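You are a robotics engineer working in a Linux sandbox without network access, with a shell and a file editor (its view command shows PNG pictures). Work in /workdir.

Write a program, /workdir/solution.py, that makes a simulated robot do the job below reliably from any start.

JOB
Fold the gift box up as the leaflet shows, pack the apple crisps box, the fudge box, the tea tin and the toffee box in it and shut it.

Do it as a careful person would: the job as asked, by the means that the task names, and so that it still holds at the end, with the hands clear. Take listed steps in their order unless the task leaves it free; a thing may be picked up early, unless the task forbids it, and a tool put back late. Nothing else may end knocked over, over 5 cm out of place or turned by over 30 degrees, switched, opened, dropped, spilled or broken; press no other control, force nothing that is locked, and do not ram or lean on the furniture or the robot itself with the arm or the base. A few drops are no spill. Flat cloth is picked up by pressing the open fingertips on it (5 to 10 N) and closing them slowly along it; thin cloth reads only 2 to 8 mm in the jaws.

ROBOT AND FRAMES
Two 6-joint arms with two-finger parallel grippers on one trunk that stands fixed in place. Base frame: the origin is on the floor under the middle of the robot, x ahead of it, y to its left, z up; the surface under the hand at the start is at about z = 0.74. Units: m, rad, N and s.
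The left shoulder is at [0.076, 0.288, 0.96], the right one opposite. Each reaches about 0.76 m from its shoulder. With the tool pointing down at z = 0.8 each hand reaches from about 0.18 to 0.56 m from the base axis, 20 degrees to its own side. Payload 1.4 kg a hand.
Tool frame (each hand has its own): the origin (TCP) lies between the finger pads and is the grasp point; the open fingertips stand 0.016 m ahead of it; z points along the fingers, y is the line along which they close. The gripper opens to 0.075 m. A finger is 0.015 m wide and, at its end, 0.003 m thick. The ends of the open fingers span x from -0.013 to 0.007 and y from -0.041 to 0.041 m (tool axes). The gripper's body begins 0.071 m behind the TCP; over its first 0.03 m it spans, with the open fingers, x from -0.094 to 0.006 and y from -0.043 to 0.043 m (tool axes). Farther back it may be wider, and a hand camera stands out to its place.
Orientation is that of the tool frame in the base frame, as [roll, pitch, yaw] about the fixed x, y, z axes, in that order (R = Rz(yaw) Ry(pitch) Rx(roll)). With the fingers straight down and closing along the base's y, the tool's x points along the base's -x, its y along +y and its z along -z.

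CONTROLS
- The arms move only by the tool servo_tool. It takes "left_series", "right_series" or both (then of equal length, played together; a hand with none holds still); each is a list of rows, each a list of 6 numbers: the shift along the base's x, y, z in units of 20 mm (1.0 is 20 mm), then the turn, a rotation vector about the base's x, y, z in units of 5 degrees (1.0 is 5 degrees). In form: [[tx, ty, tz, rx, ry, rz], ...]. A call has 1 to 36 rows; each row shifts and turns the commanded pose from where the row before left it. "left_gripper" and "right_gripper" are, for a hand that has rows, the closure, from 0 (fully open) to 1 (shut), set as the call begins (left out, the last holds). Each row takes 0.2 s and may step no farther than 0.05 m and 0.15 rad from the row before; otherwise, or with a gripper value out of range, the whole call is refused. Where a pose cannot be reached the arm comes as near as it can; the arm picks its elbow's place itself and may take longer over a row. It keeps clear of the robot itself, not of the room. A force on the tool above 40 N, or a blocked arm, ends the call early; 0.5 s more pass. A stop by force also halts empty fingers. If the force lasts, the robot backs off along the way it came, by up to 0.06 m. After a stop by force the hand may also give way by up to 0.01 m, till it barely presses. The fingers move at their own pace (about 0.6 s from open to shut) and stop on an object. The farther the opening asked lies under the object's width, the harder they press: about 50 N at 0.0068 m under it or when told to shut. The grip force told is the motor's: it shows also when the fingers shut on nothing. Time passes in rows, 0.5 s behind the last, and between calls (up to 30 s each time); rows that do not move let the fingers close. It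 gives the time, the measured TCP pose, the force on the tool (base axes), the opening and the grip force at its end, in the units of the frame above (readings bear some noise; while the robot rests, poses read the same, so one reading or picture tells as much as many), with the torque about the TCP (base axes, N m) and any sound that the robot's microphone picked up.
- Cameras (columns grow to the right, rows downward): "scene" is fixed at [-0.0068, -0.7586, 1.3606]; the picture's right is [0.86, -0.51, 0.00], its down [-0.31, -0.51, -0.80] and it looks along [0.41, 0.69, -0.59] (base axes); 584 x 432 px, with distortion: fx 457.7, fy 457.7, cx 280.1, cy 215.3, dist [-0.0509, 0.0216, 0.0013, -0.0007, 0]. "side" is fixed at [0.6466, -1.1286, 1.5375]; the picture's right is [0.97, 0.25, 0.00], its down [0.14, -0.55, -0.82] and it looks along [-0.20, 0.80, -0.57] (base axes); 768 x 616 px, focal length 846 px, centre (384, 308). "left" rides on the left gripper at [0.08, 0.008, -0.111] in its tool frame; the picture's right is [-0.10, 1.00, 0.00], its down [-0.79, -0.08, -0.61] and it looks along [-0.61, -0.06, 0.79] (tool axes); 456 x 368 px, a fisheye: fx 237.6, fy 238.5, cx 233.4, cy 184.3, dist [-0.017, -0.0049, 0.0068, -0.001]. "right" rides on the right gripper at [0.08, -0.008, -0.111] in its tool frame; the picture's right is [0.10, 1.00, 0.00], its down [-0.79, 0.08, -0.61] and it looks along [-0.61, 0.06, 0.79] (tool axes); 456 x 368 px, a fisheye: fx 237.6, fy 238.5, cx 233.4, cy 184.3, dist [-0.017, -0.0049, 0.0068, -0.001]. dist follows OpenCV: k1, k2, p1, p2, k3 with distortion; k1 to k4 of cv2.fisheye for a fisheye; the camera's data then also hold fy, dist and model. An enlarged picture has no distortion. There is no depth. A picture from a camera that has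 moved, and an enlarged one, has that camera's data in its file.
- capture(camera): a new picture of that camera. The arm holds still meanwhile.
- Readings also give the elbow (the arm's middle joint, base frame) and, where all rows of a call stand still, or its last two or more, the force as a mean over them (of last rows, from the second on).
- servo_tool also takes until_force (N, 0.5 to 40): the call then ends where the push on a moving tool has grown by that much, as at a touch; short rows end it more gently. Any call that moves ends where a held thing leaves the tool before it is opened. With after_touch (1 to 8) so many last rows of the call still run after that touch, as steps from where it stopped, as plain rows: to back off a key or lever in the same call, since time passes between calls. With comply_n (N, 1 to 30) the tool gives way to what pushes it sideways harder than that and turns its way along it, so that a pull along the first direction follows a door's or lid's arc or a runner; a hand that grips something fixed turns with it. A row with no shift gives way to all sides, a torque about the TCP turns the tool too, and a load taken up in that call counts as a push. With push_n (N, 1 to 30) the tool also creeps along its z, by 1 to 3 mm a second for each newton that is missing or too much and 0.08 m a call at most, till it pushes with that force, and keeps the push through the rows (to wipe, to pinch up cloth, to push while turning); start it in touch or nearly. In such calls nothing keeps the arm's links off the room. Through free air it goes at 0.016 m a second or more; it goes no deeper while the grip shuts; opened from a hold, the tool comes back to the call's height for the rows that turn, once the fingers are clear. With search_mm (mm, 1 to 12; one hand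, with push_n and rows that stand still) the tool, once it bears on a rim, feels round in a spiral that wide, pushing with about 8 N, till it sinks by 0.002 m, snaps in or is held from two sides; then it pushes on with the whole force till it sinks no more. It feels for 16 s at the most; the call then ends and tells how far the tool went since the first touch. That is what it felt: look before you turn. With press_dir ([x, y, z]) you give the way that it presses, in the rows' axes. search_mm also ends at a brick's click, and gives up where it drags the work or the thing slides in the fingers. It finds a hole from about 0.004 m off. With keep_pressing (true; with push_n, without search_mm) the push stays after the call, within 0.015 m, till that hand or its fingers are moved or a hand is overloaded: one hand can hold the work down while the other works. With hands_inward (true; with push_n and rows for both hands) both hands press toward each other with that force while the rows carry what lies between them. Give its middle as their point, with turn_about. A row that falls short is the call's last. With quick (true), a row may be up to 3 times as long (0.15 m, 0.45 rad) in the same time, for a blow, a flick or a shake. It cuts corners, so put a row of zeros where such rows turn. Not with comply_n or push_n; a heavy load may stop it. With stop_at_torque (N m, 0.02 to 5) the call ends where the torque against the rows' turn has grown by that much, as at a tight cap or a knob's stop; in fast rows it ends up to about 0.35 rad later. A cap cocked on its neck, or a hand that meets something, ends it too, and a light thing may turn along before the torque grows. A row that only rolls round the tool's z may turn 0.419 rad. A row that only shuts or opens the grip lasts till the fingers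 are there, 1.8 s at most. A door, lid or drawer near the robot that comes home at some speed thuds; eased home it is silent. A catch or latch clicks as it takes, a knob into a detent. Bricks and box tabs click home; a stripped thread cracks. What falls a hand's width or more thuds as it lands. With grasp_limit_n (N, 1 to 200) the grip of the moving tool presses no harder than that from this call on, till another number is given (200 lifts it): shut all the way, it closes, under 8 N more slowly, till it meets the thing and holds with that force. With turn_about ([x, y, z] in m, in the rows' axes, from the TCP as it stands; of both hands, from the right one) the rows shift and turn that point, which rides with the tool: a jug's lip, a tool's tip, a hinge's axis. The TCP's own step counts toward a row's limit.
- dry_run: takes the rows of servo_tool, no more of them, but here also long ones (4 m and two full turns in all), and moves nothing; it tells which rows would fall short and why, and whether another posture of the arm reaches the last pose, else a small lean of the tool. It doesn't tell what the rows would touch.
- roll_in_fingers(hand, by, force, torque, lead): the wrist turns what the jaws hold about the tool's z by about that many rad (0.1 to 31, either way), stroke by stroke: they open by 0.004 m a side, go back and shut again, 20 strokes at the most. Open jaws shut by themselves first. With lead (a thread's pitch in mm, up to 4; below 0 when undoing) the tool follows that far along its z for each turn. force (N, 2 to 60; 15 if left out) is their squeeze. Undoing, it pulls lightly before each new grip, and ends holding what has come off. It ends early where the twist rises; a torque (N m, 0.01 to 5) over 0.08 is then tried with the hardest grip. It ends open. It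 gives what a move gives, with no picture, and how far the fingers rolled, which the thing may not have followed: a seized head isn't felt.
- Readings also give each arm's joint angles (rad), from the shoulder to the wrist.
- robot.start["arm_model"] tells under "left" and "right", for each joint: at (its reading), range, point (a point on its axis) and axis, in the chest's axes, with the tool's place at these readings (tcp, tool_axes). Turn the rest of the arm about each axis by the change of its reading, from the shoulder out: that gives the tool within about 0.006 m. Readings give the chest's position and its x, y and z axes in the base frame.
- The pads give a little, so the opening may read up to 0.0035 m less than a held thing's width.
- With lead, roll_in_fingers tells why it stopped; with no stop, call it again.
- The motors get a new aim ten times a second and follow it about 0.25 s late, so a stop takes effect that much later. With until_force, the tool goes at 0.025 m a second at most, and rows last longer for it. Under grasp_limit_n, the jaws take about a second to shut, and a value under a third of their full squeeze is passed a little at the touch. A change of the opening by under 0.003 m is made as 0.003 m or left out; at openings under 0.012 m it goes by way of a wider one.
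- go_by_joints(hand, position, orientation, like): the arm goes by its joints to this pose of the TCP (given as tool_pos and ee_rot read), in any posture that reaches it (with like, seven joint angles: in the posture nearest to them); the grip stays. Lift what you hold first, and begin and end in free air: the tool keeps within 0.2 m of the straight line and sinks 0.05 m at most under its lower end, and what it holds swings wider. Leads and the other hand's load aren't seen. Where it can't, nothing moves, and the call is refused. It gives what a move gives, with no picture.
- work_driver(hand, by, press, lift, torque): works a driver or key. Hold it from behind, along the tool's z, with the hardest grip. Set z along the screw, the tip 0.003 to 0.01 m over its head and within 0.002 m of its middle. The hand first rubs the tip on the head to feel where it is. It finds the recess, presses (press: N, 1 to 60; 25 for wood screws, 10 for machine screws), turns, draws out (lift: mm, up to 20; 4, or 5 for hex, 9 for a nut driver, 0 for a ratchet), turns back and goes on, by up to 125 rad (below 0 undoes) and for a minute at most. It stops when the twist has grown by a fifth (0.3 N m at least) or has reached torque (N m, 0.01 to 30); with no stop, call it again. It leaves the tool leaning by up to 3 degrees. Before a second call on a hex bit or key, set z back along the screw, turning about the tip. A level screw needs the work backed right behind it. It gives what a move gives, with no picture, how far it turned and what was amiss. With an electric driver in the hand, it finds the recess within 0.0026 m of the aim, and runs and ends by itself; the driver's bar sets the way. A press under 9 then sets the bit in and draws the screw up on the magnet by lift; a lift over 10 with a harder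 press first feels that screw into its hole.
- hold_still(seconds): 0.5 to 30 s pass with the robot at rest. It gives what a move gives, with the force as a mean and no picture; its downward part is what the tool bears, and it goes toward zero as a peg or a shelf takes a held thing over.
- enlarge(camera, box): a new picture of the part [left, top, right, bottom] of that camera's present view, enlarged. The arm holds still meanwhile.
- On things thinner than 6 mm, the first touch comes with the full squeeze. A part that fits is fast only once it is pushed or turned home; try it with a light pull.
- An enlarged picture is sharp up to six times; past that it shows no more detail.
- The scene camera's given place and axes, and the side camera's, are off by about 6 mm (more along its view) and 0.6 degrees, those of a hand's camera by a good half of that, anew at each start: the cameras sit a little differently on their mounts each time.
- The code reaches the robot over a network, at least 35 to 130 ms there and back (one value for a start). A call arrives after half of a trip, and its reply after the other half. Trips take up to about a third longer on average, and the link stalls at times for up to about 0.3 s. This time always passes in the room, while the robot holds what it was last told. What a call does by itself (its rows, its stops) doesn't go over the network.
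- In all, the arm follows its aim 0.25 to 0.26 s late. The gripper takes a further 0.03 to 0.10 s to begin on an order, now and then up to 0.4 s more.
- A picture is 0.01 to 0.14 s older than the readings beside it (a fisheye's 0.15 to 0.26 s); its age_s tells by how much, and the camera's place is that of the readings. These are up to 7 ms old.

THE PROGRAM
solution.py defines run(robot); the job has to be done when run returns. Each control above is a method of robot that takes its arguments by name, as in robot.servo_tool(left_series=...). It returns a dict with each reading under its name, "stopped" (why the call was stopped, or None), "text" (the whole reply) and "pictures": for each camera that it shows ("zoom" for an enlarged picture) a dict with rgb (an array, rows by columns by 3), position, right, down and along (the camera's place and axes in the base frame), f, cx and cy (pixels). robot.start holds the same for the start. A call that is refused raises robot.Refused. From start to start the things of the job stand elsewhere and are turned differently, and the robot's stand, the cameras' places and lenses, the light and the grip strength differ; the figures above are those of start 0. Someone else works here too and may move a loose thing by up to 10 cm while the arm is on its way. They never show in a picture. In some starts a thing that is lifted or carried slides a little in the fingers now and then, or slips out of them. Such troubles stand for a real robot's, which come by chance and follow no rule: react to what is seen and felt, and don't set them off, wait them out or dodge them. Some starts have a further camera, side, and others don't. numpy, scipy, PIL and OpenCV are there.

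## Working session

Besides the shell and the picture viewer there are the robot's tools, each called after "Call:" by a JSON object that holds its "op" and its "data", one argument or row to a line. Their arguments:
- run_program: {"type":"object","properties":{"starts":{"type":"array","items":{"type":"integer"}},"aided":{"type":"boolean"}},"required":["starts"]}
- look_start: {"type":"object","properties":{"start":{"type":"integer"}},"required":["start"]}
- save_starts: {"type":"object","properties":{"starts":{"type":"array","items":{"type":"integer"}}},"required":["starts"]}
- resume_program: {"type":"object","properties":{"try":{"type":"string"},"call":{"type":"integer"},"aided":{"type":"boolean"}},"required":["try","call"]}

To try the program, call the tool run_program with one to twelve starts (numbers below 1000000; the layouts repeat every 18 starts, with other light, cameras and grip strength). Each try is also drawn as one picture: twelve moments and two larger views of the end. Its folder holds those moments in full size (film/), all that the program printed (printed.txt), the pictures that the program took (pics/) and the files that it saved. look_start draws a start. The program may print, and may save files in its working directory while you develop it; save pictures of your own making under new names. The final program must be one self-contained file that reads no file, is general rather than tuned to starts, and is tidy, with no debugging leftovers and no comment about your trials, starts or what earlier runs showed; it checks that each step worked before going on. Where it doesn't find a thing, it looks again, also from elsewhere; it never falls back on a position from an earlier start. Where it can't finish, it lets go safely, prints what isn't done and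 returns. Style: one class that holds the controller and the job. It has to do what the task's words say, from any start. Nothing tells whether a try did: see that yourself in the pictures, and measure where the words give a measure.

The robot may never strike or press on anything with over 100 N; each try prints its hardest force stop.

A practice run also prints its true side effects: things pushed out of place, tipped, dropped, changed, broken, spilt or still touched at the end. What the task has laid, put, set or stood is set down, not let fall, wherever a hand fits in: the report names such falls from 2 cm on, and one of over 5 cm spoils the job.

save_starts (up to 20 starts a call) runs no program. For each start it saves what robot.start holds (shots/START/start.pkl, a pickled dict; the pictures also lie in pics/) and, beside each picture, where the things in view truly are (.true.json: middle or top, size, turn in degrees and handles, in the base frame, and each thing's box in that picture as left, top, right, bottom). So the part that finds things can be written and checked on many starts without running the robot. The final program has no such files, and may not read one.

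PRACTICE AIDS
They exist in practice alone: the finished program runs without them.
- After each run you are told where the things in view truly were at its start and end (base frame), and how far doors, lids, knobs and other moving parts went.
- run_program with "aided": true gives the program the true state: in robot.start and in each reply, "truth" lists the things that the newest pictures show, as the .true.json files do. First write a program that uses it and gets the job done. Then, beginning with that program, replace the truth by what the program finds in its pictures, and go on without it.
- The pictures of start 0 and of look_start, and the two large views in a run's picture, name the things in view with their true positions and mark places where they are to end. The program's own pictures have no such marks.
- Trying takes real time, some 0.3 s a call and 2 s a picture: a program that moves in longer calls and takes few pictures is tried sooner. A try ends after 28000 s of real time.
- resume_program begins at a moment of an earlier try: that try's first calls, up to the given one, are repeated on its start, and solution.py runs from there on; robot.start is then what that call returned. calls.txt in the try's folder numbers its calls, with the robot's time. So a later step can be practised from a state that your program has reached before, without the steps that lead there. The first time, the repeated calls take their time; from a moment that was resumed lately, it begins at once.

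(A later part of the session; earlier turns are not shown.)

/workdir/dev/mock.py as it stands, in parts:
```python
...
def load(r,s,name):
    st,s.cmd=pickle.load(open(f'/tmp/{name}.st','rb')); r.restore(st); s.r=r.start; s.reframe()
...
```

```bash
cd /workdir && grep sight runs/089_start16/printed.txt | cut -c1-120 | tail -32; python3 - <<'EOF'
import pickle,numpy as np
for n,name,r in pickle.load(open('/workdir/runs/089_start10/log.pkl','rb')):
    if 145<=n<=168 and 'right_tool_pos' in r: print(n,name,r['right_tool_pos'],np.round(r['right_wrist_force']),r['right_opening'])
EOF
```

```text
  [80] sight apple crisps box misfit 0.016 [437. 398.  30.] true [0.44, 0.392, 0.755] 29.0 0 gaps 75.0 75.0
  [80] sight fudge box misfit 0.026 [277. 409. 105.] true [0.281, 0.407, 0.753] 106.0 0 gaps 75.0 75.0
  [80] sight tea tin misfit 0.041 [ 540. -258.   13.] true [0.544, -0.263, 0.756] 13.0 0 gaps 75.0 75.0
  [80] sight toffee box misfit 0.043 [ 257. -304.  132.] true [0.259, -0.307, 0.752] -44.0 0 gaps 75.0 75.0
  [84] sight apple crisps box misfit 0.015 [438. 400.  30.] true [0.44, 0.392, 0.755] 29.0 0 gaps 75.0 75.0
  [87] sight apple crisps box misfit 0.012 [438. 399.  30.] true [0.44, 0.392, 0.755] 29.0 0 gaps 75.0 75.0
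  [93] sight apple crisps box misfit 0.014 [437. 400.  30.] true [0.439, 0.394, 0.755] 30.0 0 gaps 41.8 75.0
  [100] sight apple crisps box misfit 0.017 [359. 476. 125.] true [0.363, 0.47, 0.755] -55.0 0 gaps 74.7 75.0
  [103] sight fudge box misfit 0.034 [276. 410. 106.] true [0.281, 0.407, 0.753] 106.0 0 gaps 74.7 75.0
  [106] sight fudge box misfit 0.042 [276. 409. 106.] true [0.281, 0.407, 0.753] 106.0 0 gaps 74.7 75.0
  [112] sight fudge box misfit 0.017 [275. 411. 107.] true [0.279, 0.406, 0.753] 106.0 0 gaps 40.8 75.0
  [119] sight fudge box misfit 0.012 [462. 450. 125.] true [0.466, 0.443, 0.753] -55.0 0 gaps 74.7 75.0
  [124] sight toffee box misfit 0.023 [ 256. -306.  135.] true [0.259, -0.307, 0.752] -44.0 0 gaps 74.7 75.0
  [127] sight toffee box misfit 0.020 [ 256. -305.  136.] true [0.259, -0.307, 0.752] -44.0 0 gaps 74.7 75.0
  [132] sight toffee box misfit 0.021 [ 255. -306.  135.] true [0.259, -0.307, 0.752] -45.0 0 gaps 74.7 39.5
  [139] sight toffee box misfit 0.017 [ 299. -447.   55.] true [0.302, -0.447, 0.752] -125.0 0 gaps 74.7 74.5
  [142] sight tea tin misfit 0.030 [ 543. -261.   12.] true [0.544, -0.263, 0.756] 13.0 0 gaps 74.7 74.5
  [145] sight tea tin misfit 0.028 [ 543. -262.   12.] true [0.544, -0.263, 0.756] 13.0 0 gaps 74.7 74.5
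  [151] sight tea tin misfit 0.027 [ 544. -262.   14.] true [0.545, -0.263, 0.756] 12.0 0 gaps 74.7 43.7
  [158] sight tea tin misfit 0.032 [ 404. -446.   53.] true [0.407, -0.445, 0.756] 53.0 0 gaps 74.7 74.7
145 servo_tool [0.6885, -0.4693, 0.799] [-2.  1.  1.] 0.0747
146 hold_still [0.6885, -0.4693, 0.799] [-1.  1.  0.] 0.0747
148 servo_tool [0.6981, -0.4752, 0.7923] [-3.  2.  1.] 0.0747
149 servo_tool [0.7245, -0.4853, 0.7748] [-11.   3.   2.] 0.0747
150 servo_tool [0.7223, -0.4851, 0.7655] [ 7. -1.  2.] 0.0747
151 servo_tool [0.7212, -0.4863, 0.7645] [ 3. -0.  0.] 0.0438
152 hold_still [0.7212, -0.4863, 0.7645] [ 3. -1. -0.] 0.0438
154 servo_tool [0.7208, -0.4843, 0.7655] [-2.  1.  0.] 0.075
155 servo_tool [0.6777, -0.4705, 0.8001] [ 6. -2. -2.] 0.075
156 servo_tool [0.6464, -0.453, 0.8353] [ 0.  0. -1.] 0.075
157 hold_still [0.6464, -0.453, 0.8354] [ 1.  0. -1.] 0.075
159 servo_tool [0.6967, -0.4761, 0.8008] [-1. -0.  1.] 0.075
160 hold_still [0.6967, -0.4762, 0.8009] [0. 0. 1.] 0.075
162 servo_tool [0.6992, -0.4878, 0.7907] [-2. -0.  1.] 0.075
163 servo_tool [0.7311, -0.4973, 0.7867] [-6.  2.  3.] 0.0747
164 servo_tool [0.7298, -0.4968, 0.7793] [-2.  1.  0.] 0.0
165 servo_tool [0.7382, -0.4872, 0.7876] [3. 0. 2.] 0.0747
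166 servo_tool [0.6796, -0.4805, 0.7993] [ 5. -2. -2.] 0.075
167 servo_tool [0.633, -0.475, 0.8365] [ 2. -1. -0.] 0.075
168 hold_still [0.633, -0.4749, 0.8363] [ 2. -1. -1.] 0.075
```

```bash
cd /workdir && ls src dev && wc -l src/*.py && cat src/p0_head.py
```

```text
dev:
cal0.py
cal1.py
cal2.py
cal_start0.pkl
e1.py
e10.py
e11.py
e12.py
e13.py
e14.py
e15.py
e16.py
e17.py
e18.py
e19.py
e2.py
e20.py
e21.py
e22.py
e23.py
e24.py
e25.py
e26.py
e27.py
e28.py
e29.py
e3.py
e30.py
e31.py
e32.py
e33.py
e34.py
e35.py
e36.py
e37.py
e38.py
e39.py
e4.py
e40.py
e41.py
e42.py
e43.py
e44.py
e45.py
e46.py
e47.py
e48.py
e49.py
e5.py
e50.py
e51.py
e52.py
e53.py
e54.py
e55.py
e56.py
e57.py
e58.py
e59.py
e6.py
e60.py
e61.py
e62.py
e63.py
e64.py
e65.py
e66.py
e67.py
e68.py
e69.py
e7.py
e70.py
e8.py
e9.py
gap.py
geo.py
job.py
kin.py
last.sh
lay.py
lib.py
mk.sh
mock.py
mont.py
o1.py
o2.py
rd.py
sim.py
t1.py
t2.py
t3.py
t4.py
t5.py
t6.py

src:
dev_base.py
dev_more.py
mk.sh
p0_head.py
p1_arm.py
p2_vision.py
p3_survey.py
p4_items.py
p5_walls.py
  124 src/dev_base.py
    0 src/dev_more.py
  150 src/p0_head.py
  246 src/p1_arm.py
  234 src/p2_vision.py
   72 src/p3_survey.py
   88 src/p4_items.py
  250 src/p5_walls.py
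 1164 total
"""Fold a die-cut gift box, pack four items in it and shut it.

Lengths are in mm, forces in N, moments in N m and angles in degrees (joint angles in rad).
The world frame is the robot's base frame with z = 0 on the table. The box frame has its origin in
the middle of the box's floor, u toward the lid, v to the left and z up. A pose is a pair: the point
between the fingertips and the rotation matrix of the tool.
"""
import itertools

import cv2
import numpy as np
from scipy.ndimage import map_coordinates
from scipy.optimize import least_squares
from scipy.spatial.transform import Rotation

X, Y, Z = np.eye(3)
SIDE = {'left': 1, 'right': -1}
OTHER = {'left': 'right', 'right': 'left'}

# The robot. Points of the hand are given in the tool's axes, from between the fingertips.
TABLE = np.array([0, 0, 740.0])
TCP_TO_TIP = 16.0
FULL_GAP = 75.0
SHOULDER = {hand: np.array([60, 300.0 * side, 220]) for hand, side in SIDE.items()}
UPPER_ARM, FOREARM, WRIST_LINK = 264.0, 252.3, 74.0
WRIST = np.array([-44.4, 0, -182.0])
PALM_EDGE = np.array([6, 0, -83.0])
HULL = np.array([[x, y * side, z] for side in (-1, 1) for x, y, z in
                 ((102, 26, -116), (102, 26, -156), (-95, 62, -76), (7, 62, -76), (0, 40, 0))])
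JOINT_LOW = np.array([-2.58, -1.535, 0.0, -1.294, -1.535, -2.059])
JOINT_HIGH = np.array([2.58, 2.059, 2.81, 1.776, 1.535, 2.059])
JOINT_STIFFNESS = np.array([80, 80, 80, 10, 10, 10.0])
# Expected size of an arm's errors: joint zeros, base shift and turn, camera shift and turn.
ARM_ERRORS = np.array([0.02, 0.02, 0.02, 0.05, 0.05, 0.05, 12, 12, 6, 0.01, 0.01, 0.01,
                       2.5, 2.5, 2.5, 0.007, 0.007, 0.007])
SCENE_ERRORS = np.array([6, 6, 6, 0.008, 0.008, 0.008])
# From where the left hand looks at the blank to calibrate itself: the angles of tilt(), height, and u aimed at.
CALIBRATION_POSES = (
    (55, -20, 30, 100, 40), (45, 5, 10, 150, 60), (20, -25, 35, 160, 90), (0, -30, -10, 160, 120),
    (0, 5, 0, 100, 40), (-20, 0, 50, 120, 40), (-40, -40, 10, 120, 130), (-60, 12, 28, 100, 20),
    (-70, -15, 0, 170, 80), (-85, 10, 45, 100, 20), (-95, -35, 30, 150, 110), (-110, -10, 10, 110, 40),
)

# The blank's left half: name -> (parent, point of the crease, axis that folds it up, outline).
CARD = 3.0
PANELS = {
    'floor': (None, None, None, [(-61.5, 0), (-61.5, 103), (61.5, 103), (61.5, 0)]),
    'front': ('floor', (-61.5, 0), Y, [(-113.5, 0), (-116.5, 7), (-123.5, 10), (-123.5, 100), (-61.5, 100),
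                                       (-61.5, 0)]),
    'back': ('floor', (61.5, 0), -Y, [(61.5, 0), (61.5, 100), (124.7, 100), (124.7, 0)]),
    'lid': ('back', (124.7, 0), -Y, [(124.7, 0), (124.7, 92.5), (244.1, 92.5), (244.1, 0)]),
    'flap': ('lid', (244.1, 0), -Y, [(244.1, 0), (244.1, 87), (280, 87), (294, 81), (300, 67), (300, 0)]),
    'wing': ('lid', (0, 92.5), X, [(127, 92.5), (130, 104), (138, 118), (155, 133), (178, 146), (218, 146),
                                   (235.5, 92.5)]),
    'front ear': ('front', (0, 100), X, [(-121.5, 100), (-120, 133), (-105.5, 156.5), (-68, 156.5), (-65, 153),
                                         (-65, 100)]),
    'back ear': ('back', (0, 100), X, [(121.5, 100), (120, 133), (105.5, 156.5), (68, 156.5), (65, 153),
                                       (65, 100)]),
    'outer': ('floor', (0, 103), X, [(-62.5, 103), (-62.5, 166.3), (62.5, 166.3), (62.5, 103)]),
    'ridge': ('outer', (0, 166.3), X, [(-58, 166.3), (-58, 173.1), (58, 173.1), (58, 166.3)]),
    'inner': ('ridge', (0, 173.1), X, [(-58, 173.1), (-55.7, 233.5), (-44, 233.5), (-42, 237), (-22, 237),
                                       (-20, 233.5), (20, 233.5), (22, 237), (42, 237), (44, 233.5),
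                                       (55.7, 233.5), (58, 173.1)]),
}
ACROSS = ('floor', 'front', 'back', 'lid', 'flap')
FRONT_CREASE = np.array([-61.5, 0, 1.5])
BACK_CREASE = np.array([61.5, 0, 1.5])
LID_CREASE = np.array([61.5, 0, 64.7])
SIDE_CREASE = np.array([103, 1.5])
EAR_CREASE, EAR_LENGTH, WALL_HEIGHT, LID_LENGTH = 100.0, 57.0, 63.3, 119.4

# In packing order: name -> (length, width and height; range of hue in degrees; least saturation).
ITEMS = {
    'apple crisps box': ((70, 44, 30), (72, 118), 0.2),
    'fudge box': ((68, 42, 26), (325, 362), 0.15),
    'tea tin': ((62, 44, 32), (202, 232), 0.23),
    'toffee box': ((66, 40, 24), (14, 29), 0.4),
}
ITEM_SQUEEZE = 8
CUBE = np.array([[x, y, z] for x in (-0.5, 0.5) for y in (-0.5, 0.5) for z in (0, 1)])


def sin(angle):
    return np.sin(np.radians(angle))


def cos(angle):
    return np.cos(np.radians(angle))


def arc(angle):
    """The unit vector of a plane at this angle."""
    return np.array([cos(angle), sin(angle)])


def unit(vector):
    return np.asarray(vector, float) / np.linalg.norm(vector)


def spin(vector):
    """The matrix of a rotation vector in rad."""
    x, y, z = vector
    size = np.sqrt(x * x + y * y + z * z) + 1e-12
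    cross = np.array([[0, -z, y], [z, 0, -x], [-y, x, 0]]) / size
    return np.eye(3) + np.sin(size) * cross + (1 - np.cos(size)) * cross @ cross


def turn(axis, angle):
    return spin(np.radians(angle) * np.asarray(axis, float))


def between(first, second):
    """The rotation vector that leads from one orientation to another."""
    return Rotation.from_matrix(second @ first.T).as_rotvec()


def tilt(body=0, back=0, left=0):
    """Fingers down, the gripper's body toward that bearing, the top leant toward +u and then toward +v."""
    return turn(X, -left) @ turn(Y, back) @ turn(Z, body) @ np.diag([-1.0, 1, -1])


def fingertip(orientation, toward, gap):
    """The tip of the finger that lies toward a direction, as a point of the hand."""
    return Y * np.sign(orientation[:, 1] @ toward) * gap / 2


def shifted(pose, shift):
    return pose[0] + shift, pose[1]


def backed(pose, distance):
    """The pose drawn back along the fingers."""
    return pose[0] - pose[1][:, 2] * distance, pose[1]


def rim_points():
    """Points round each half panel: its number, the point, the edge's direction, and whether it is straight there."""
    points = []
    for half, (*_, outline) in enumerate(2 * list(PANELS.values())):
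        corners = np.c_[outline, np.zeros(len(outline))]
        for start, end in zip(corners, np.roll(corners, -1, axis=0)):
            length = np.linalg.norm(end - start)
            points += [(half, start + unit(end - start) * way, unit(end - start), 2 < way < length - 2)
                       for way in np.arange(0, length, 4)]
    return [np.array(column) for column in zip(*points)]


RIM_HALF, RIM, RIM_ALONG, RIM_STRAIGHT = rim_points()
```

```bash
cd /workdir && cat src/p1_arm.py
```

```text
class GiftBoxJob:
    """The controller of the two arms and the job that it does."""

    def __init__(self, robot):
        self.robot = robot
        self.reply = robot.start
        self.errors = {hand: np.zeros(18) for hand in SIDE}
        self.scene_error = np.zeros(6)
        self.command = {hand: self.reading(hand) for hand in SIDE}
        self.adrift = set(SIDE)
        self.heard = ''
        self.box = np.zeros(3)
        self.first_place = np.zeros(3)
        self.folds = {}
        self.items = {}
        self.ears = {}
        self.done = []

    # ---------------------------------------------------------------- kinematics

    @staticmethod
    def links(hand, joints):
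        """The joints' places and axes, and the pose of the tool."""
        heading = spin(Z * joints[0])
        shoulder = SHOULDER[hand] + heading[:, 0] * 20
        elbow = shoulder + heading @ spin(Y * joints[1])[:, 2] * UPPER_ARM
        pitch = elbow + heading @ spin(Y * joints[1:3].sum())[:, 2] * FOREARM
        pitched = heading @ spin(Y * joints[1:4].sum())
        wrist = pitch + pitched[:, 2] * WRIST_LINK
        tool = pitched @ spin(X * joints[4]) @ spin(Z * joints[5])
        places = np.array([SHOULDER[hand], shoulder, elbow, pitch, wrist, wrist])
        axes = np.array([Z, heading[:, 1], heading[:, 1], heading[:, 1], pitched[:, 0], tool[:, 2]])
        return places, axes, (wrist - tool @ WRIST, tool)

    @staticmethod
    def solve(hand, pose):
        """The joint angles of a pose, and by how much the arm could stretch farther."""
        wrist = pose[0] + pose[1] @ WRIST - SHOULDER[hand]
        heading = np.arctan2(wrist[1], wrist[0])
        tool = spin(-Z * heading) @ pose[1]
        yaw = -np.arcsin(np.clip(tool[1, 2], -1, 1))
        pitch = np.arctan2(tool[0, 2], tool[2, 2]) % (2 * np.pi)
        rest = (spin(Y * pitch) @ spin(X * yaw)).T @ tool
        out = np.hypot(*wrist[:2]) - 20 - WRIST_LINK * np.sin(pitch)
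        up = wrist[2] - WRIST_LINK * np.cos(pitch)
        bend = (out ** 2 + up ** 2 - UPPER_ARM ** 2 - FOREARM ** 2) / (2 * UPPER_ARM * FOREARM)
        elbow = np.arccos(np.clip(bend, -1, 1))
        shoulder = np.arctan2(out, up) - np.arctan2(FOREARM * np.sin(elbow), UPPER_ARM + FOREARM * np.cos(elbow))
        joints = [heading, shoulder, elbow, pitch - shoulder - elbow, yaw, np.arctan2(rest[1, 0], rest[0, 0])]
        return np.array(joints), UPPER_ARM + FOREARM - np.hypot(out, up)

    def truly(self, hand, reading, errors=None):
        """Where the tool is when the motors read this pose."""
        errors = self.errors[hand] if errors is None else errors
        tip, tool = self.links(hand, self.solve(hand, reading)[0] + errors[:6])[2]
        base = spin(errors[9:12])
        return SHOULDER[hand] + base @ (tip - SHOULDER[hand]) + errors[6:9], base @ tool

    def motors(self, hand, pose):
        """What the motors read when the tool truly has this pose, and the stretch that is left."""
        errors = self.errors[hand]
        base = spin(errors[9:12]).T
        tip = SHOULDER[hand] + base @ (pose[0] - errors[6:9] - SHOULDER[hand])
        joints, stretch = self.solve(hand, (tip, base @ pose[1]))
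        return joints - errors[:6], stretch

    def room(self, hand, pose):
        """Margins to the joints' ends, the full stretch and the robot's stand; below zero is too near."""
        joints, stretch = self.motors(hand, pose)
        tip, tool = self.links(hand, joints)[2]
        hull = tip + HULL @ tool.T
        plate = np.maximum(hull[:, 0] - 195, hull[:, 2] - 120)
        column = np.linalg.norm((hull - SHOULDER[hand])[:, :2], axis=1) - 85
        ends = np.r_[joints - JOINT_LOW, JOINT_HIGH - joints] - 0.04
        return np.r_[ends, (stretch - 5) / 150, plate / 150, column / 150]

    def reachable(self, hand, pose):
        """The pose, leant about the fingertips by as little as the arm needs."""
        tip, tool = pose
        for _ in range(30):
            margins = self.room(hand, (tip, tool))
            short = margins < 0
            if not short.any():
                break
            slopes = np.array([(self.room(hand, (tip, spin(axis * 0.01) @ tool)) - margins)[short] / 0.01
                               for axis in (X, Y, Z)]).T
            lean = np.linalg.solve(slopes.T @ slopes + 0.02 * np.eye(3), slopes.T @ (0.004 - margins[short]))
            tool = spin(lean * min(1, 0.05 / (np.linalg.norm(lean) + 1e-9))) @ tool
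        return tip, tool

    # ---------------------------------------------------------------- poses in the box's frame

    def axes(self):
        return turn(Z, self.box[2])

    def world(self, point):
        return np.r_[self.box[:2], 0] + self.axes() @ np.asarray(point, float)

    def local(self, point):
        return self.axes().T @ (point - np.r_[self.box[:2], 0])

    def at(self, point, orientation, part=(0, 0, 0)):
        """The pose that puts a part of the hand on a point of the box's frame."""
        tool = self.axes() @ orientation
        return self.world(point) - tool @ np.asarray(part, float), tool

    def hinged(self, pose, point, axis, angle):
        """The pose swung about a line of the box's frame."""
        centre, swing = self.world(point), turn(self.axes() @ axis, angle)
        return centre + swing @ (pose[0] - centre), swing @ pose[1]

    def loaded(self, hand, pose, force, moment=(0, 0, 0), part=(0, 0, 0)):
        """The command at which the soft arm, held at the pose, exerts this force and moment."""
        pose = self.reachable(hand, pose)
        joints = self.solve(hand, pose)[0]
        places, axes, _ = self.links(hand, joints)
        levers = (pose[0] + pose[1] @ np.asarray(part, float) - places) / 1000
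        torques = np.cross(axes, levers) @ self.axes() @ force + axes @ self.axes() @ moment
        return self.links(hand, joints + torques / JOINT_STIFFNESS)[2]

    def press(self, hand, point, orientation, force, part=(0, 0, 0), moment=(0, 0, 0)):
        return self.loaded(hand, self.at(point, orientation, part), force, moment, part)

    # ---------------------------------------------------------------- readings and moves

    def reading(self, hand):
        tool = Rotation.from_euler('xyz', self.reply[hand + '_ee_rot']).as_matrix()
        return np.array(self.reply[hand + '_tool_pos']) * 1000 - TABLE + tool[:, 2] * TCP_TO_TIP, tool

    def pose(self, hand):
        return self.truly(hand, self.reading(hand))

    def aim(self, hand):
        return self.truly(hand, self.command[hand])

    def tip(self, hand, part=(0, 0, 0)):
        """Where a part of the hand is, in the box's frame."""
        tip, tool = self.pose(hand)
        return self.local(tip + tool @ np.asarray(part, float))

    def gap(self, hand):
        return self.reply[hand + '_opening'] * 1000

    def rows(self, ways, step):
        """The hands' ways, kept abreast, as poses of the motors that lie one row apart."""
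        last = {hand: self.aim(hand) for hand in ways}
        rows = {hand: [] for hand in ways}
        for index in range(max(map(len, ways.values()))):
            goal = {hand: way[min(index, len(way) - 1)] for hand, way in ways.items()}
            goal = {hand: self.reachable(hand, pose) for hand, pose in goal.items()}
            swing = {hand: between(last[hand][1], goal[hand][1]) for hand in ways}
            count = max(max(np.linalg.norm(goal[hand][0] - last[hand][0]) / step,
                            np.linalg.norm(swing[hand]) / 0.12, 1) for hand in ways)
            for share in np.linspace(0, 1, int(np.ceil(count)) + 1)[1:]:
                for hand, (tip, tool) in last.items():
                    pose = tip + (goal[hand][0] - tip) * share, spin(swing[hand] * share) @ tool
                    rows[hand].append(self.links(hand, self.motors(hand, pose)[0])[2])
            last = goal
        return rows

    def series(self, hand, poses):
        """Poses of the motors as rows of servo_tool."""
        chain = [backed(pose, TCP_TO_TIP) for pose in [self.command[hand]] + poses]
        return [np.r_[(b[0] - a[0]) / 20, np.degrees(between(a[1], b[1])) / 5].tolist()
                for a, b in zip(chain, chain[1:])]

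    def play(self, ways, gaps=None, step=15, squeeze=None):
        """Move the hands together through their poses. Returns whether they went all the way."""
        rows = self.rows(ways, step)
        options = {hand + '_gripper': float(1 - gap / FULL_GAP) for hand, gap in (gaps or {}).items()}
        if squeeze:
            options['grasp_limit_n'] = squeeze
        self.heard = ''
        while any(rows.values()):
            before = dict(self.command)
            now = {hand: poses[:36] for hand, poses in rows.items()}
            options.update({hand + '_series': self.series(hand, poses) for hand, poses in now.items()})
            self.reply, options = self.robot.servo_tool(**options), {}
            self.heard += self.reply['text']
            self.adrift |= {hand for hand in rows if hand + ' hand out of reach' in self.reply['text']}
            stop = self.reply['stopped']
            if not stop:
                self.command.update({hand: poses[-1] for hand, poses in now.items()})
                rows = {hand: poses[36:] for hand, poses in rows.items()}
                continue
            # A stop makes both commands the measured poses, so a hand that held still must press anew.
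            self.command = {hand: self.reading(hand) for hand in SIDE}
            self.adrift.clear()
            rest = {hand: [self.truly(hand, before[hand])] for hand in SIDE if hand not in rows}
            if 'left the tool' not in stop:
                if rest:
                    self.play(rest)
                return False
            row = int(stop.split('row ')[1].split()[0])
            for hand, poses in rows.items():
                rest[hand] = [self.truly(hand, pose) for pose in poses[min(row, len(poses)) - 1:]]
            rows = self.rows(rest, step)
        return True

    def move(self, hand, way, gap=None, **options):
        return self.play({hand: way}, None if gap is None else {hand: gap}, **options)

    def grip(self, hand, gap, rows=3, **options):
        self.move(hand, [self.aim(hand)] * rows, gap, **options)
        return self.gap(hand)

    def sweep(self, hand, start, goal):
        """A straight way for the fingertips along which the tool turns as the joints do."""
        start, goal = self.reachable(hand, start), self.reachable(hand, goal)
        first, last = self.solve(hand, start)[0], self.solve(hand, goal)[0]
        count = int(max(np.linalg.norm(goal[0] - start[0]) / 34, np.abs(last - first).max() / 0.115)) + 2
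        return [(start[0] + (goal[0] - start[0]) * share, self.links(hand, first + (last - first) * share)[2][1])
                for share in np.linspace(0, 1, count)[1:-1]] + [goal]

    def travel(self, hand, *poses, gap=None):
        """Go through free air, with a short rest at each pose so that no corner is cut."""
        way, last = [], self.aim(hand)
        for pose in poses:
            way += self.sweep(hand, last, pose) + [pose]
            last = pose
        self.require(self.move(hand, way, gap, step=35), 'the %s hand met something on its way' % hand)
        if hand in self.adrift:
            self.realign(hand)

    def realign(self, hand):
        """Make the robot's commanded pose the one that is kept here again."""
        tcp, tool = backed(self.command[hand], TCP_TO_TIP)
        try:
            self.reply = self.robot.go_by_joints(hand=hand, position=((tcp + TABLE) / 1000).tolist(),
                                                 orientation=Rotation.from_matrix(tool).as_euler('xyz').tolist())
        except self.robot.Refused:
            raise RuntimeError('the %s arm cannot get to where it has to work' % hand) from None
        self.adrift.discard(hand)

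    def settle(self, hand, pose, gap=None):
        """Come to a pose in free air, and make up for what friction leaves of the way."""
        self.move(hand, [pose, pose], gap)
        miss = pose[0] - self.pose(hand)[0]
        if 1.5 < np.linalg.norm(miss) < 10:
            self.move(hand, [shifted(pose, miss)])

    @staticmethod
    def require(condition, trouble):
        if not condition:
            raise RuntimeError(trouble)
```

```bash
cd /workdir && cat src/p2_vision.py src/p3_survey.py
```

```text
    # ---------------------------------------------------------------- cameras

    def look(self, camera):
        self.reply = self.robot.hold_still(seconds=0.5)
        return self.view(camera, self.robot.capture(camera=camera)['pictures'][camera])

    def view(self, camera, picture):
        """A picture just taken, white-balanced, with the camera's place as the robot gives it."""
        view = dict(picture, camera=camera)
        place = np.array(view['position']) * 1000 - TABLE
        axes = np.array([view['right'], view['down'], view['along']]).T
        if camera in SIDE:
            tip, tool = view['reading'] = self.reading(camera)
            place, axes = tool.T @ (place - tip), tool.T @ axes
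        view['mount'] = place, axes
        colour = cv2.GaussianBlur(view['rgb'].astype(np.float32), (0, 0), 0.7) + 8
        light = colour.mean(axis=2)
        grey = (colour.min(axis=2) > 0.75 * colour.max(axis=2)) & (light > 70) & (light < 245)
        if grey.any():
            colour /= np.median(colour[grey] / light[grey, None], axis=0)
        rows, columns = np.indices(light.shape)
        if view.get('model') == 'fisheye':
            light[np.hypot(columns - view['cx'], rows - view['cy']) > view['f']] = 0
        view.update(colour=colour, light=light, tint=np.log(colour[..., 0] / colour[..., 2]))
        return view

    def eye(self, view, errors=None):
        """The true pose of the camera that took a picture."""
        place, axes = view['mount']
        if view['camera'] not in SIDE:
            errors = self.scene_error if errors is None else errors
            return place + errors[:3], spin(errors[3:]) @ axes
        errors = self.errors[view['camera']] if errors is None else errors
        tip, tool = self.truly(view['camera'], view['reading'], errors)
        return tip + tool @ (place + errors[12:15]), tool @ spin(errors[15:]) @ axes

    @staticmethod
    def project(view, eye, points):
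        x, y, z = np.moveaxis((points - eye[0]) @ eye[1], -1, 0)
        if view.get('model') == 'fisheye':
            radius = np.hypot(x, y) + 1e-9
            angle = np.arctan2(radius, z)
            scale = angle * np.polyval([*view['dist'][::-1], 1], np.minimum(angle, 1.3) ** 2) / radius
            x, y = x * scale, y * scale
        else:
            k1, k2, p1, p2, k3 = view.get('dist', np.zeros(5))
            x, y = x / np.maximum(z, 1), y / np.maximum(z, 1)
            square = np.minimum(x * x + y * y, 1)
            scale = 1 + square * (k1 + square * (k2 + square * k3)) + 2 * p1 * y + 2 * p2 * x
            x, y = x * scale + p2 * square, y * scale + p1 * square
        return np.stack([view['cx'] + view['f'] * x, view['cy'] + view.get('fy', view['f']) * y], -1) - 0.5

    @staticmethod
    def sample(picture, pixels):
        return map_coordinates(picture, [pixels[..., 1], pixels[..., 0]], order=1)

    # ---------------------------------------------------------------- finding the box

    @staticmethod
    def frames(box, folds):
        """For each half panel, the matrix and shift that take it from the flat blank into the world."""
        heading, halves = turn(Z, box[2]), []
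        for side in (1, -1):
            frames = {}
            for name, (parent, point, axis, _) in PANELS.items():
                if parent is None:
                    frames[name] = heading * [1, side, 1], np.r_[box[:2], 0]
                    continue
                matrix, shift = frames[parent]
                fold = turn(axis, folds.get(name if name in ACROSS else (name, side), 0))
                crease = np.r_[point, CARD / 2]
                frames[name] = matrix @ fold, shift + matrix @ (crease - fold @ crease)
            halves += frames.values()
        return np.array([half[0] for half in halves]), np.array([half[1] for half in halves])

    @staticmethod
    def placed(frames, halves, points):
        return np.einsum('nij,nj->ni', frames[0][halves], points) + frames[1][halves]

    @staticmethod
    def silhouette(shape, *faces):
        mask = np.zeros(shape, np.uint8)
        for face in faces:
            for half in range(2 * len(PANELS)):
                cv2.fillPoly(mask, [np.int32(np.clip(face[RIM_HALF == half], -2000, 2000) * 8)], 1, shift=3)
        return mask

    def search(self, views, yaws):
        """Roughly where the box is, by sliding its outline over plan views of the table."""
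        cell, reach = 6, 64
        grid = np.stack(np.meshgrid(np.arange(0, 900, cell), np.arange(-600, 600, cell), [0]), -1)[:, :, 0]
        scores = np.zeros((len(yaws),) + grid.shape[:2])
        for view in views:
            eye = self.eye(view)
            pixels = self.project(view, eye, grid)
            tint, lit = self.sample(view['tint'], pixels), self.sample(view['light'], pixels) > 60
            green = self.sample(np.log(view['colour'][..., 1] / view['colour'][..., 2]), pixels)
            card = (tint > 0.22) & (green > 0.45 * tint) & (green < 0.9 * tint)
            plan = np.float32(lit * (1.0 * card - (np.abs(tint) < 0.15)))
            for score, yaw in zip(scores, yaws):
                rim = self.placed(self.frames([*self.box[:2], yaw], self.folds), RIM_HALF, RIM) - eye[0]
                shadow = eye[0] + rim * eye[0][2] / np.maximum(-rim[:, 2:], 20)
                mask = self.silhouette((2 * reach + 1,) * 2, (shadow[:, :2] - self.box[:2]) / cell + reach)
                pattern = np.float32(2.0 * mask - cv2.dilate(mask, np.ones((13, 13))))
                score += cv2.filter2D(plan, -1, pattern, borderType=cv2.BORDER_CONSTANT)
        best, row, column = np.unravel_index(scores.argmax(), scores.shape)
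        return np.r_[grid[row, column, :2], yaws[best]].astype(float)

    def edges(self, view, eye, frames, reach):
        """Points of the box's outline, their outward normals and the card's edge as seen near each."""
        low, high, ahead = (self.project(view, eye, self.placed(frames, RIM_HALF, RIM + shift))
                            for shift in (0, Z * CARD, RIM_ALONG))
        mask = np.float32(self.silhouette(view['light'].shape, low, high))
        normal = (ahead - low)[:, ::-1] * [1, -1]
        length = np.linalg.norm(normal, axis=1, keepdims=True) + 1e-9
        normal /= length
        normal[self.sample(mask, (low + high) / 2 + normal * 5) > 0.5] *= -1
        upper = np.sum((high - low) * normal, axis=1, keepdims=True) > 0
        pixels = np.where(upper, high, low)
        free = self.sample(mask, pixels[:, None] + normal[:, None] * [[2], [4], [7]]).max(axis=1) < 0.5
        steps = np.arange(-reach - 2, reach + 2.01, 0.5)
        line = pixels[:, None] + normal[:, None] * steps[:, None]
        tint, light = self.sample(view['tint'], line), self.sample(view['light'], line)
        lit = (light[:, 8:] > 0.6 * light[:, :-8]) & (light[:, :-8] > 40)
        drop = (0.3 * (tint[:, :-8] - tint[:, 8:]) + tint[:, 2:-6] - tint[:, 6:-2]) * lit
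        drop *= np.abs(tint[:, 8:]) < 0.6 * tint[:, :-8]
        best = np.clip(drop.argmax(axis=1), 1, drop.shape[1] - 2)
        before, peak, after = (drop[np.arange(len(best)), best + step] for step in (-1, 0, 1))
        offset = steps[4:-4][best] + 0.25 * (before - after) / (before - 2 * peak + after - 1e-9)
        usable = free & RIM_STRAIGHT & (length[:, 0] > 0.15)
        found = usable & (peak > 0.17) & (peak >= before) & (peak >= after)
        seen = pixels + normal * offset[:, None]
        return RIM_HALF[found], (RIM + upper * Z * CARD)[found], normal[found], seen[found]

    def align(self, views, box, spread, eye_spread, loose=()):
        """Fit the box's place, the loose folds and the cameras' poses to the edges in the pictures.

        Returns them with the number of edge points that agree and the covariance of the fit."""
        eyes = [self.eye(view) for view in views]
        spreads = np.r_[spread, [12] * len(loose), np.tile(np.repeat(eye_spread, 3), len(views))]

        def unpack(values):
            change = values * spreads
            folds = {**self.folds, **{key: self.folds.get(key, 0) + more for key, more in zip(loose, change[3:])}}
            moved = [(eye[0] + error[:3], spin(error[3:]) @ eye[1])
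                     for eye, error in zip(eyes, change[3 + len(loose):].reshape(-1, 6))]
            return box + change[:3], folds, moved

        def misses(values):
            place, folds, moved = unpack(values)
            frames = self.frames(place, folds)
            return np.concatenate([np.sum((self.project(view, eye, self.placed(frames, halves, points)) - seen)
                                          * normal, axis=1)
                                   for view, eye, (halves, points, normal, seen) in zip(views, moved, marks)])

        values = np.zeros(len(spreads))
        for reach in (24, 16, 10, 6, 4, 3, 3):
            place, folds, moved = unpack(values)
            marks = [self.edges(view, eye, self.frames(place, folds), reach) for view, eye in zip(views, moved)]
            miss = left = misses(values)
            slopes = np.array([misses(values + nudge) - miss for nudge in np.eye(len(values)) * 0.01]) / 0.01
            for scale in np.geomspace(reach / 2, max(0.6, reach / 8), 8):
                weighted = slopes / (1 + (left / scale) ** 2) / (2.5 * scale) ** 2
                covariance = np.linalg.inv(weighted @ slopes.T + np.eye(len(values)))
                step = -covariance @ (weighted @ miss + values)
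                left = miss + step @ slopes
            values = values + step
        return (*unpack(values), int(np.sum(np.abs(left) < 1)), covariance * np.outer(spreads, spreads))

    def resect(self, view):
        """Find the camera's pose in the box's frame from the flat blank. Returns whether enough of it shows."""
        box = self.search([view], self.box[2] + np.arange(-16, 17, 2))
        _, _, ((place, axes),), count, covariance = self.align([view], box, [0.001] * 3, [30, 0.1])
        heading = turn(Z, box[2])
        view['seen from'] = heading.T @ (place - np.r_[box[:2], 0]), heading.T @ axes
        floor = np.diag(np.repeat([0.8, 0.003], 3) ** 2)
        view['weight'] = np.linalg.cholesky(np.linalg.inv(covariance[3:, 3:] / 2 + floor)).T
        return count > 100

    def adjust(self, views):
        """Fit the arms' and cameras' errors and the box's place to resected views. Returns each one's misfit."""
        spreads = np.r_[ARM_ERRORS, ARM_ERRORS, SCENE_ERRORS, 100, 100, 20]

        def unpack(values):
            left, right, scene, box = np.split(values * spreads, [18, 36, 42])
            return {'left': left, 'right': right, 'scene': scene}, self.box + box

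        def misses(values):
            errors, box = unpack(values)
            heading, rows = turn(Z, box[2]), []
            for view in views:
                place, axes = self.eye(view, errors[view['camera']])
                seen = np.r_[box[:2], 0] + heading @ view['seen from'][0], heading @ view['seen from'][1]
                rows.append(view['weight'] @ np.r_[seen[0] - place, between(axes, seen[1])])
            return np.concatenate(rows + [values])

        fit = least_squares(misses, np.zeros(len(spreads)), loss='soft_l1', f_scale=2.5, ftol=1e-4)
        errors, self.box = unpack(fit.x)
        self.scene_error = errors.pop('scene')
        self.errors = errors
        return np.linalg.norm(fit.fun[:-len(spreads)].reshape(-1, 6), axis=1)

    # ---------------------------------------------------------------- finding the items

    def spot(self, view, name):
        """An item's x, y and heading in a picture, and the misfit of its outline as a share of its size."""
        size, (low, high), strong = ITEMS[name]
        hue, saturation, _ = np.moveaxis(cv2.cvtColor(view['colour'] / 255, cv2.COLOR_RGB2HSV), -1, 0)
        mask = np.uint8(((hue - low) % 360 < high - low) & (saturation > strong) & (view['light'] > 25))
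        mask = cv2.morphologyEx(mask, cv2.MORPH_CLOSE, np.ones((3, 3)))
        eye, directions = self.eye(view), arc(np.arange(0, 360, 15))
        grid = np.mgrid[100:850:10, -700:700:10, 15:16].reshape(3, -1).T
        pixels = self.project(view, eye, grid)

        def misses(values):
            corners = (CUBE * size) @ turn(Z, values[2]).T + [values[0], values[1], 0]
            return np.r_[(self.project(view, eye, corners) @ directions).max(axis=0) + values[3] - extent, values[3]]

        best = None, np.inf
        for contour in cv2.findContours(mask, cv2.RETR_EXTERNAL, cv2.CHAIN_APPROX_NONE)[0]:
            if cv2.contourArea(cv2.convexHull(contour)) < 40:
                continue
            extent = (contour[:, 0] @ directions).max(axis=0) + 0.5
            distance = np.linalg.norm(pixels - contour[:, 0].mean(axis=0), axis=1)
            x, y, _ = grid[distance.argmin()]
            if distance.min() > 12 or abs(misses([x, y, 0, 0]).mean()) > 0.7 * extent.mean():
                continue
            fit = min((least_squares(misses, [x, y, heading, 0], max_nfev=15) for heading in (0, 45, 90, 135)),
                      key=lambda trial: trial.cost)
            misfit = np.sqrt(np.mean(fit.fun ** 2)) / extent.mean()
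            if misfit < best[1]:
                best = fit.x[:3], misfit
        return best

    # ---------------------------------------------------------------- getting about and looking round

    @staticmethod
    def raised(pose, height):
        """The pose, lifted till all of the hand is above that height."""
        return shifted(pose, Z * max(0, height - (pose[0] + HULL @ pose[1].T)[:, 2].min()))

    def approach(self, hand, pose, gap=None, height=90):
        """Go up, across above the height, and down to a pose in free air."""
        self.travel(hand, self.raised(self.aim(hand), height), self.raised(pose, height), pose, gap=gap)

    def rest(self, hand, height=90):
        self.approach(hand, (np.array([310, 370 * SIDE[hand], 190.0]), tilt()), height=height)

    def survey(self):
        """Find the blank, calibrate both arms and the cameras against it, and find the items."""
        views = [self.view(*shot) for shot in self.robot.start['pictures'].items()]
        self.box = self.search(views, np.arange(-48, 49, 3))
        for hand in SIDE:
            self.rest(hand)
        for _ in range(3):
            views = []
            for hand, side in SIDE.items():
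                for body, back, left, height, u in CALIBRATION_POSES:
                    tool = tilt(body * side, back, left * side)
                    target = np.clip(self.world([u, 0, 0]), [0, -80, 0], [440, 80, 0])
                    tip = np.maximum(target + tool[:, 2] * height / tool[2, 2], [270, -np.inf, 0])
                    self.travel(hand, (tip, tool), gap=FULL_GAP)
                    views.append(self.look(hand))
                self.rest(hand)
            views = [view for view in views + [self.look('scene')] if self.resect(view)]
            if len(views) > 18 and np.percentile(self.adjust(views), 85) < 4.5:
                break
            self.box = self.search([self.look(camera) for camera in ('scene', *SIDE)], np.arange(-60, 61, 3))
        else:
            raise RuntimeError('the blank was not found')
        self.first_place = self.box.copy()
        for name in ITEMS:
            if self.sight(name, views) > 0.1:
                self.scout(name)

    def locate(self, *cameras, loose=()):
        """Find the box anew, and the angles of the loose folds, from where these cameras now are."""
        views = [self.look(camera) for camera in cameras]
        fit = self.align(views, self.box, [10, 10, 4], [1, 0.003], loose)
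        if fit[3] < 150 * len(views) ** 0.5:
            views += [self.look(camera) for camera in ('scene', *SIDE) if camera not in cameras]
            starts = self.box, self.search(views, self.box[2] + np.arange(-30, 31, 3))
            fit = max((self.align(views, start, [10, 10, 4], [1, 0.003], loose) for start in starts),
                      key=lambda trial: trial[3])
            self.require(fit[3] > 80, 'the box was lost from view')
        self.box, self.folds = fit[:2]

    def sight(self, name, views):
        """Note where an item shows best in these pictures. Returns the misfit."""
        place, misfit = min((self.spot(view, name) for view in views), key=lambda found: found[1])
        if misfit < 0.14:
            self.items[name] = place
        return misfit

    def scout(self, name):
        """Look for an item all over the table, from one place after another."""
        views = [self.look('scene')]
        for hand, side in SIDE.items():
            for x, y, body, back, left in ((330, 380, 0, 0, 0), (450, 380, 0, -30, 0), (360, 280, -75, -10, 25)):
                if self.sight(name, views) > 0.08:
                    pose = np.array([x, y * side, 230.0]), tilt(body * side, back, left * side)
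                    self.approach(hand, pose, FULL_GAP)
                    views.append(self.look(hand))
            self.rest(hand)
        self.require(self.sight(name, views) < 0.14, 'the %s was not found' % name)
```

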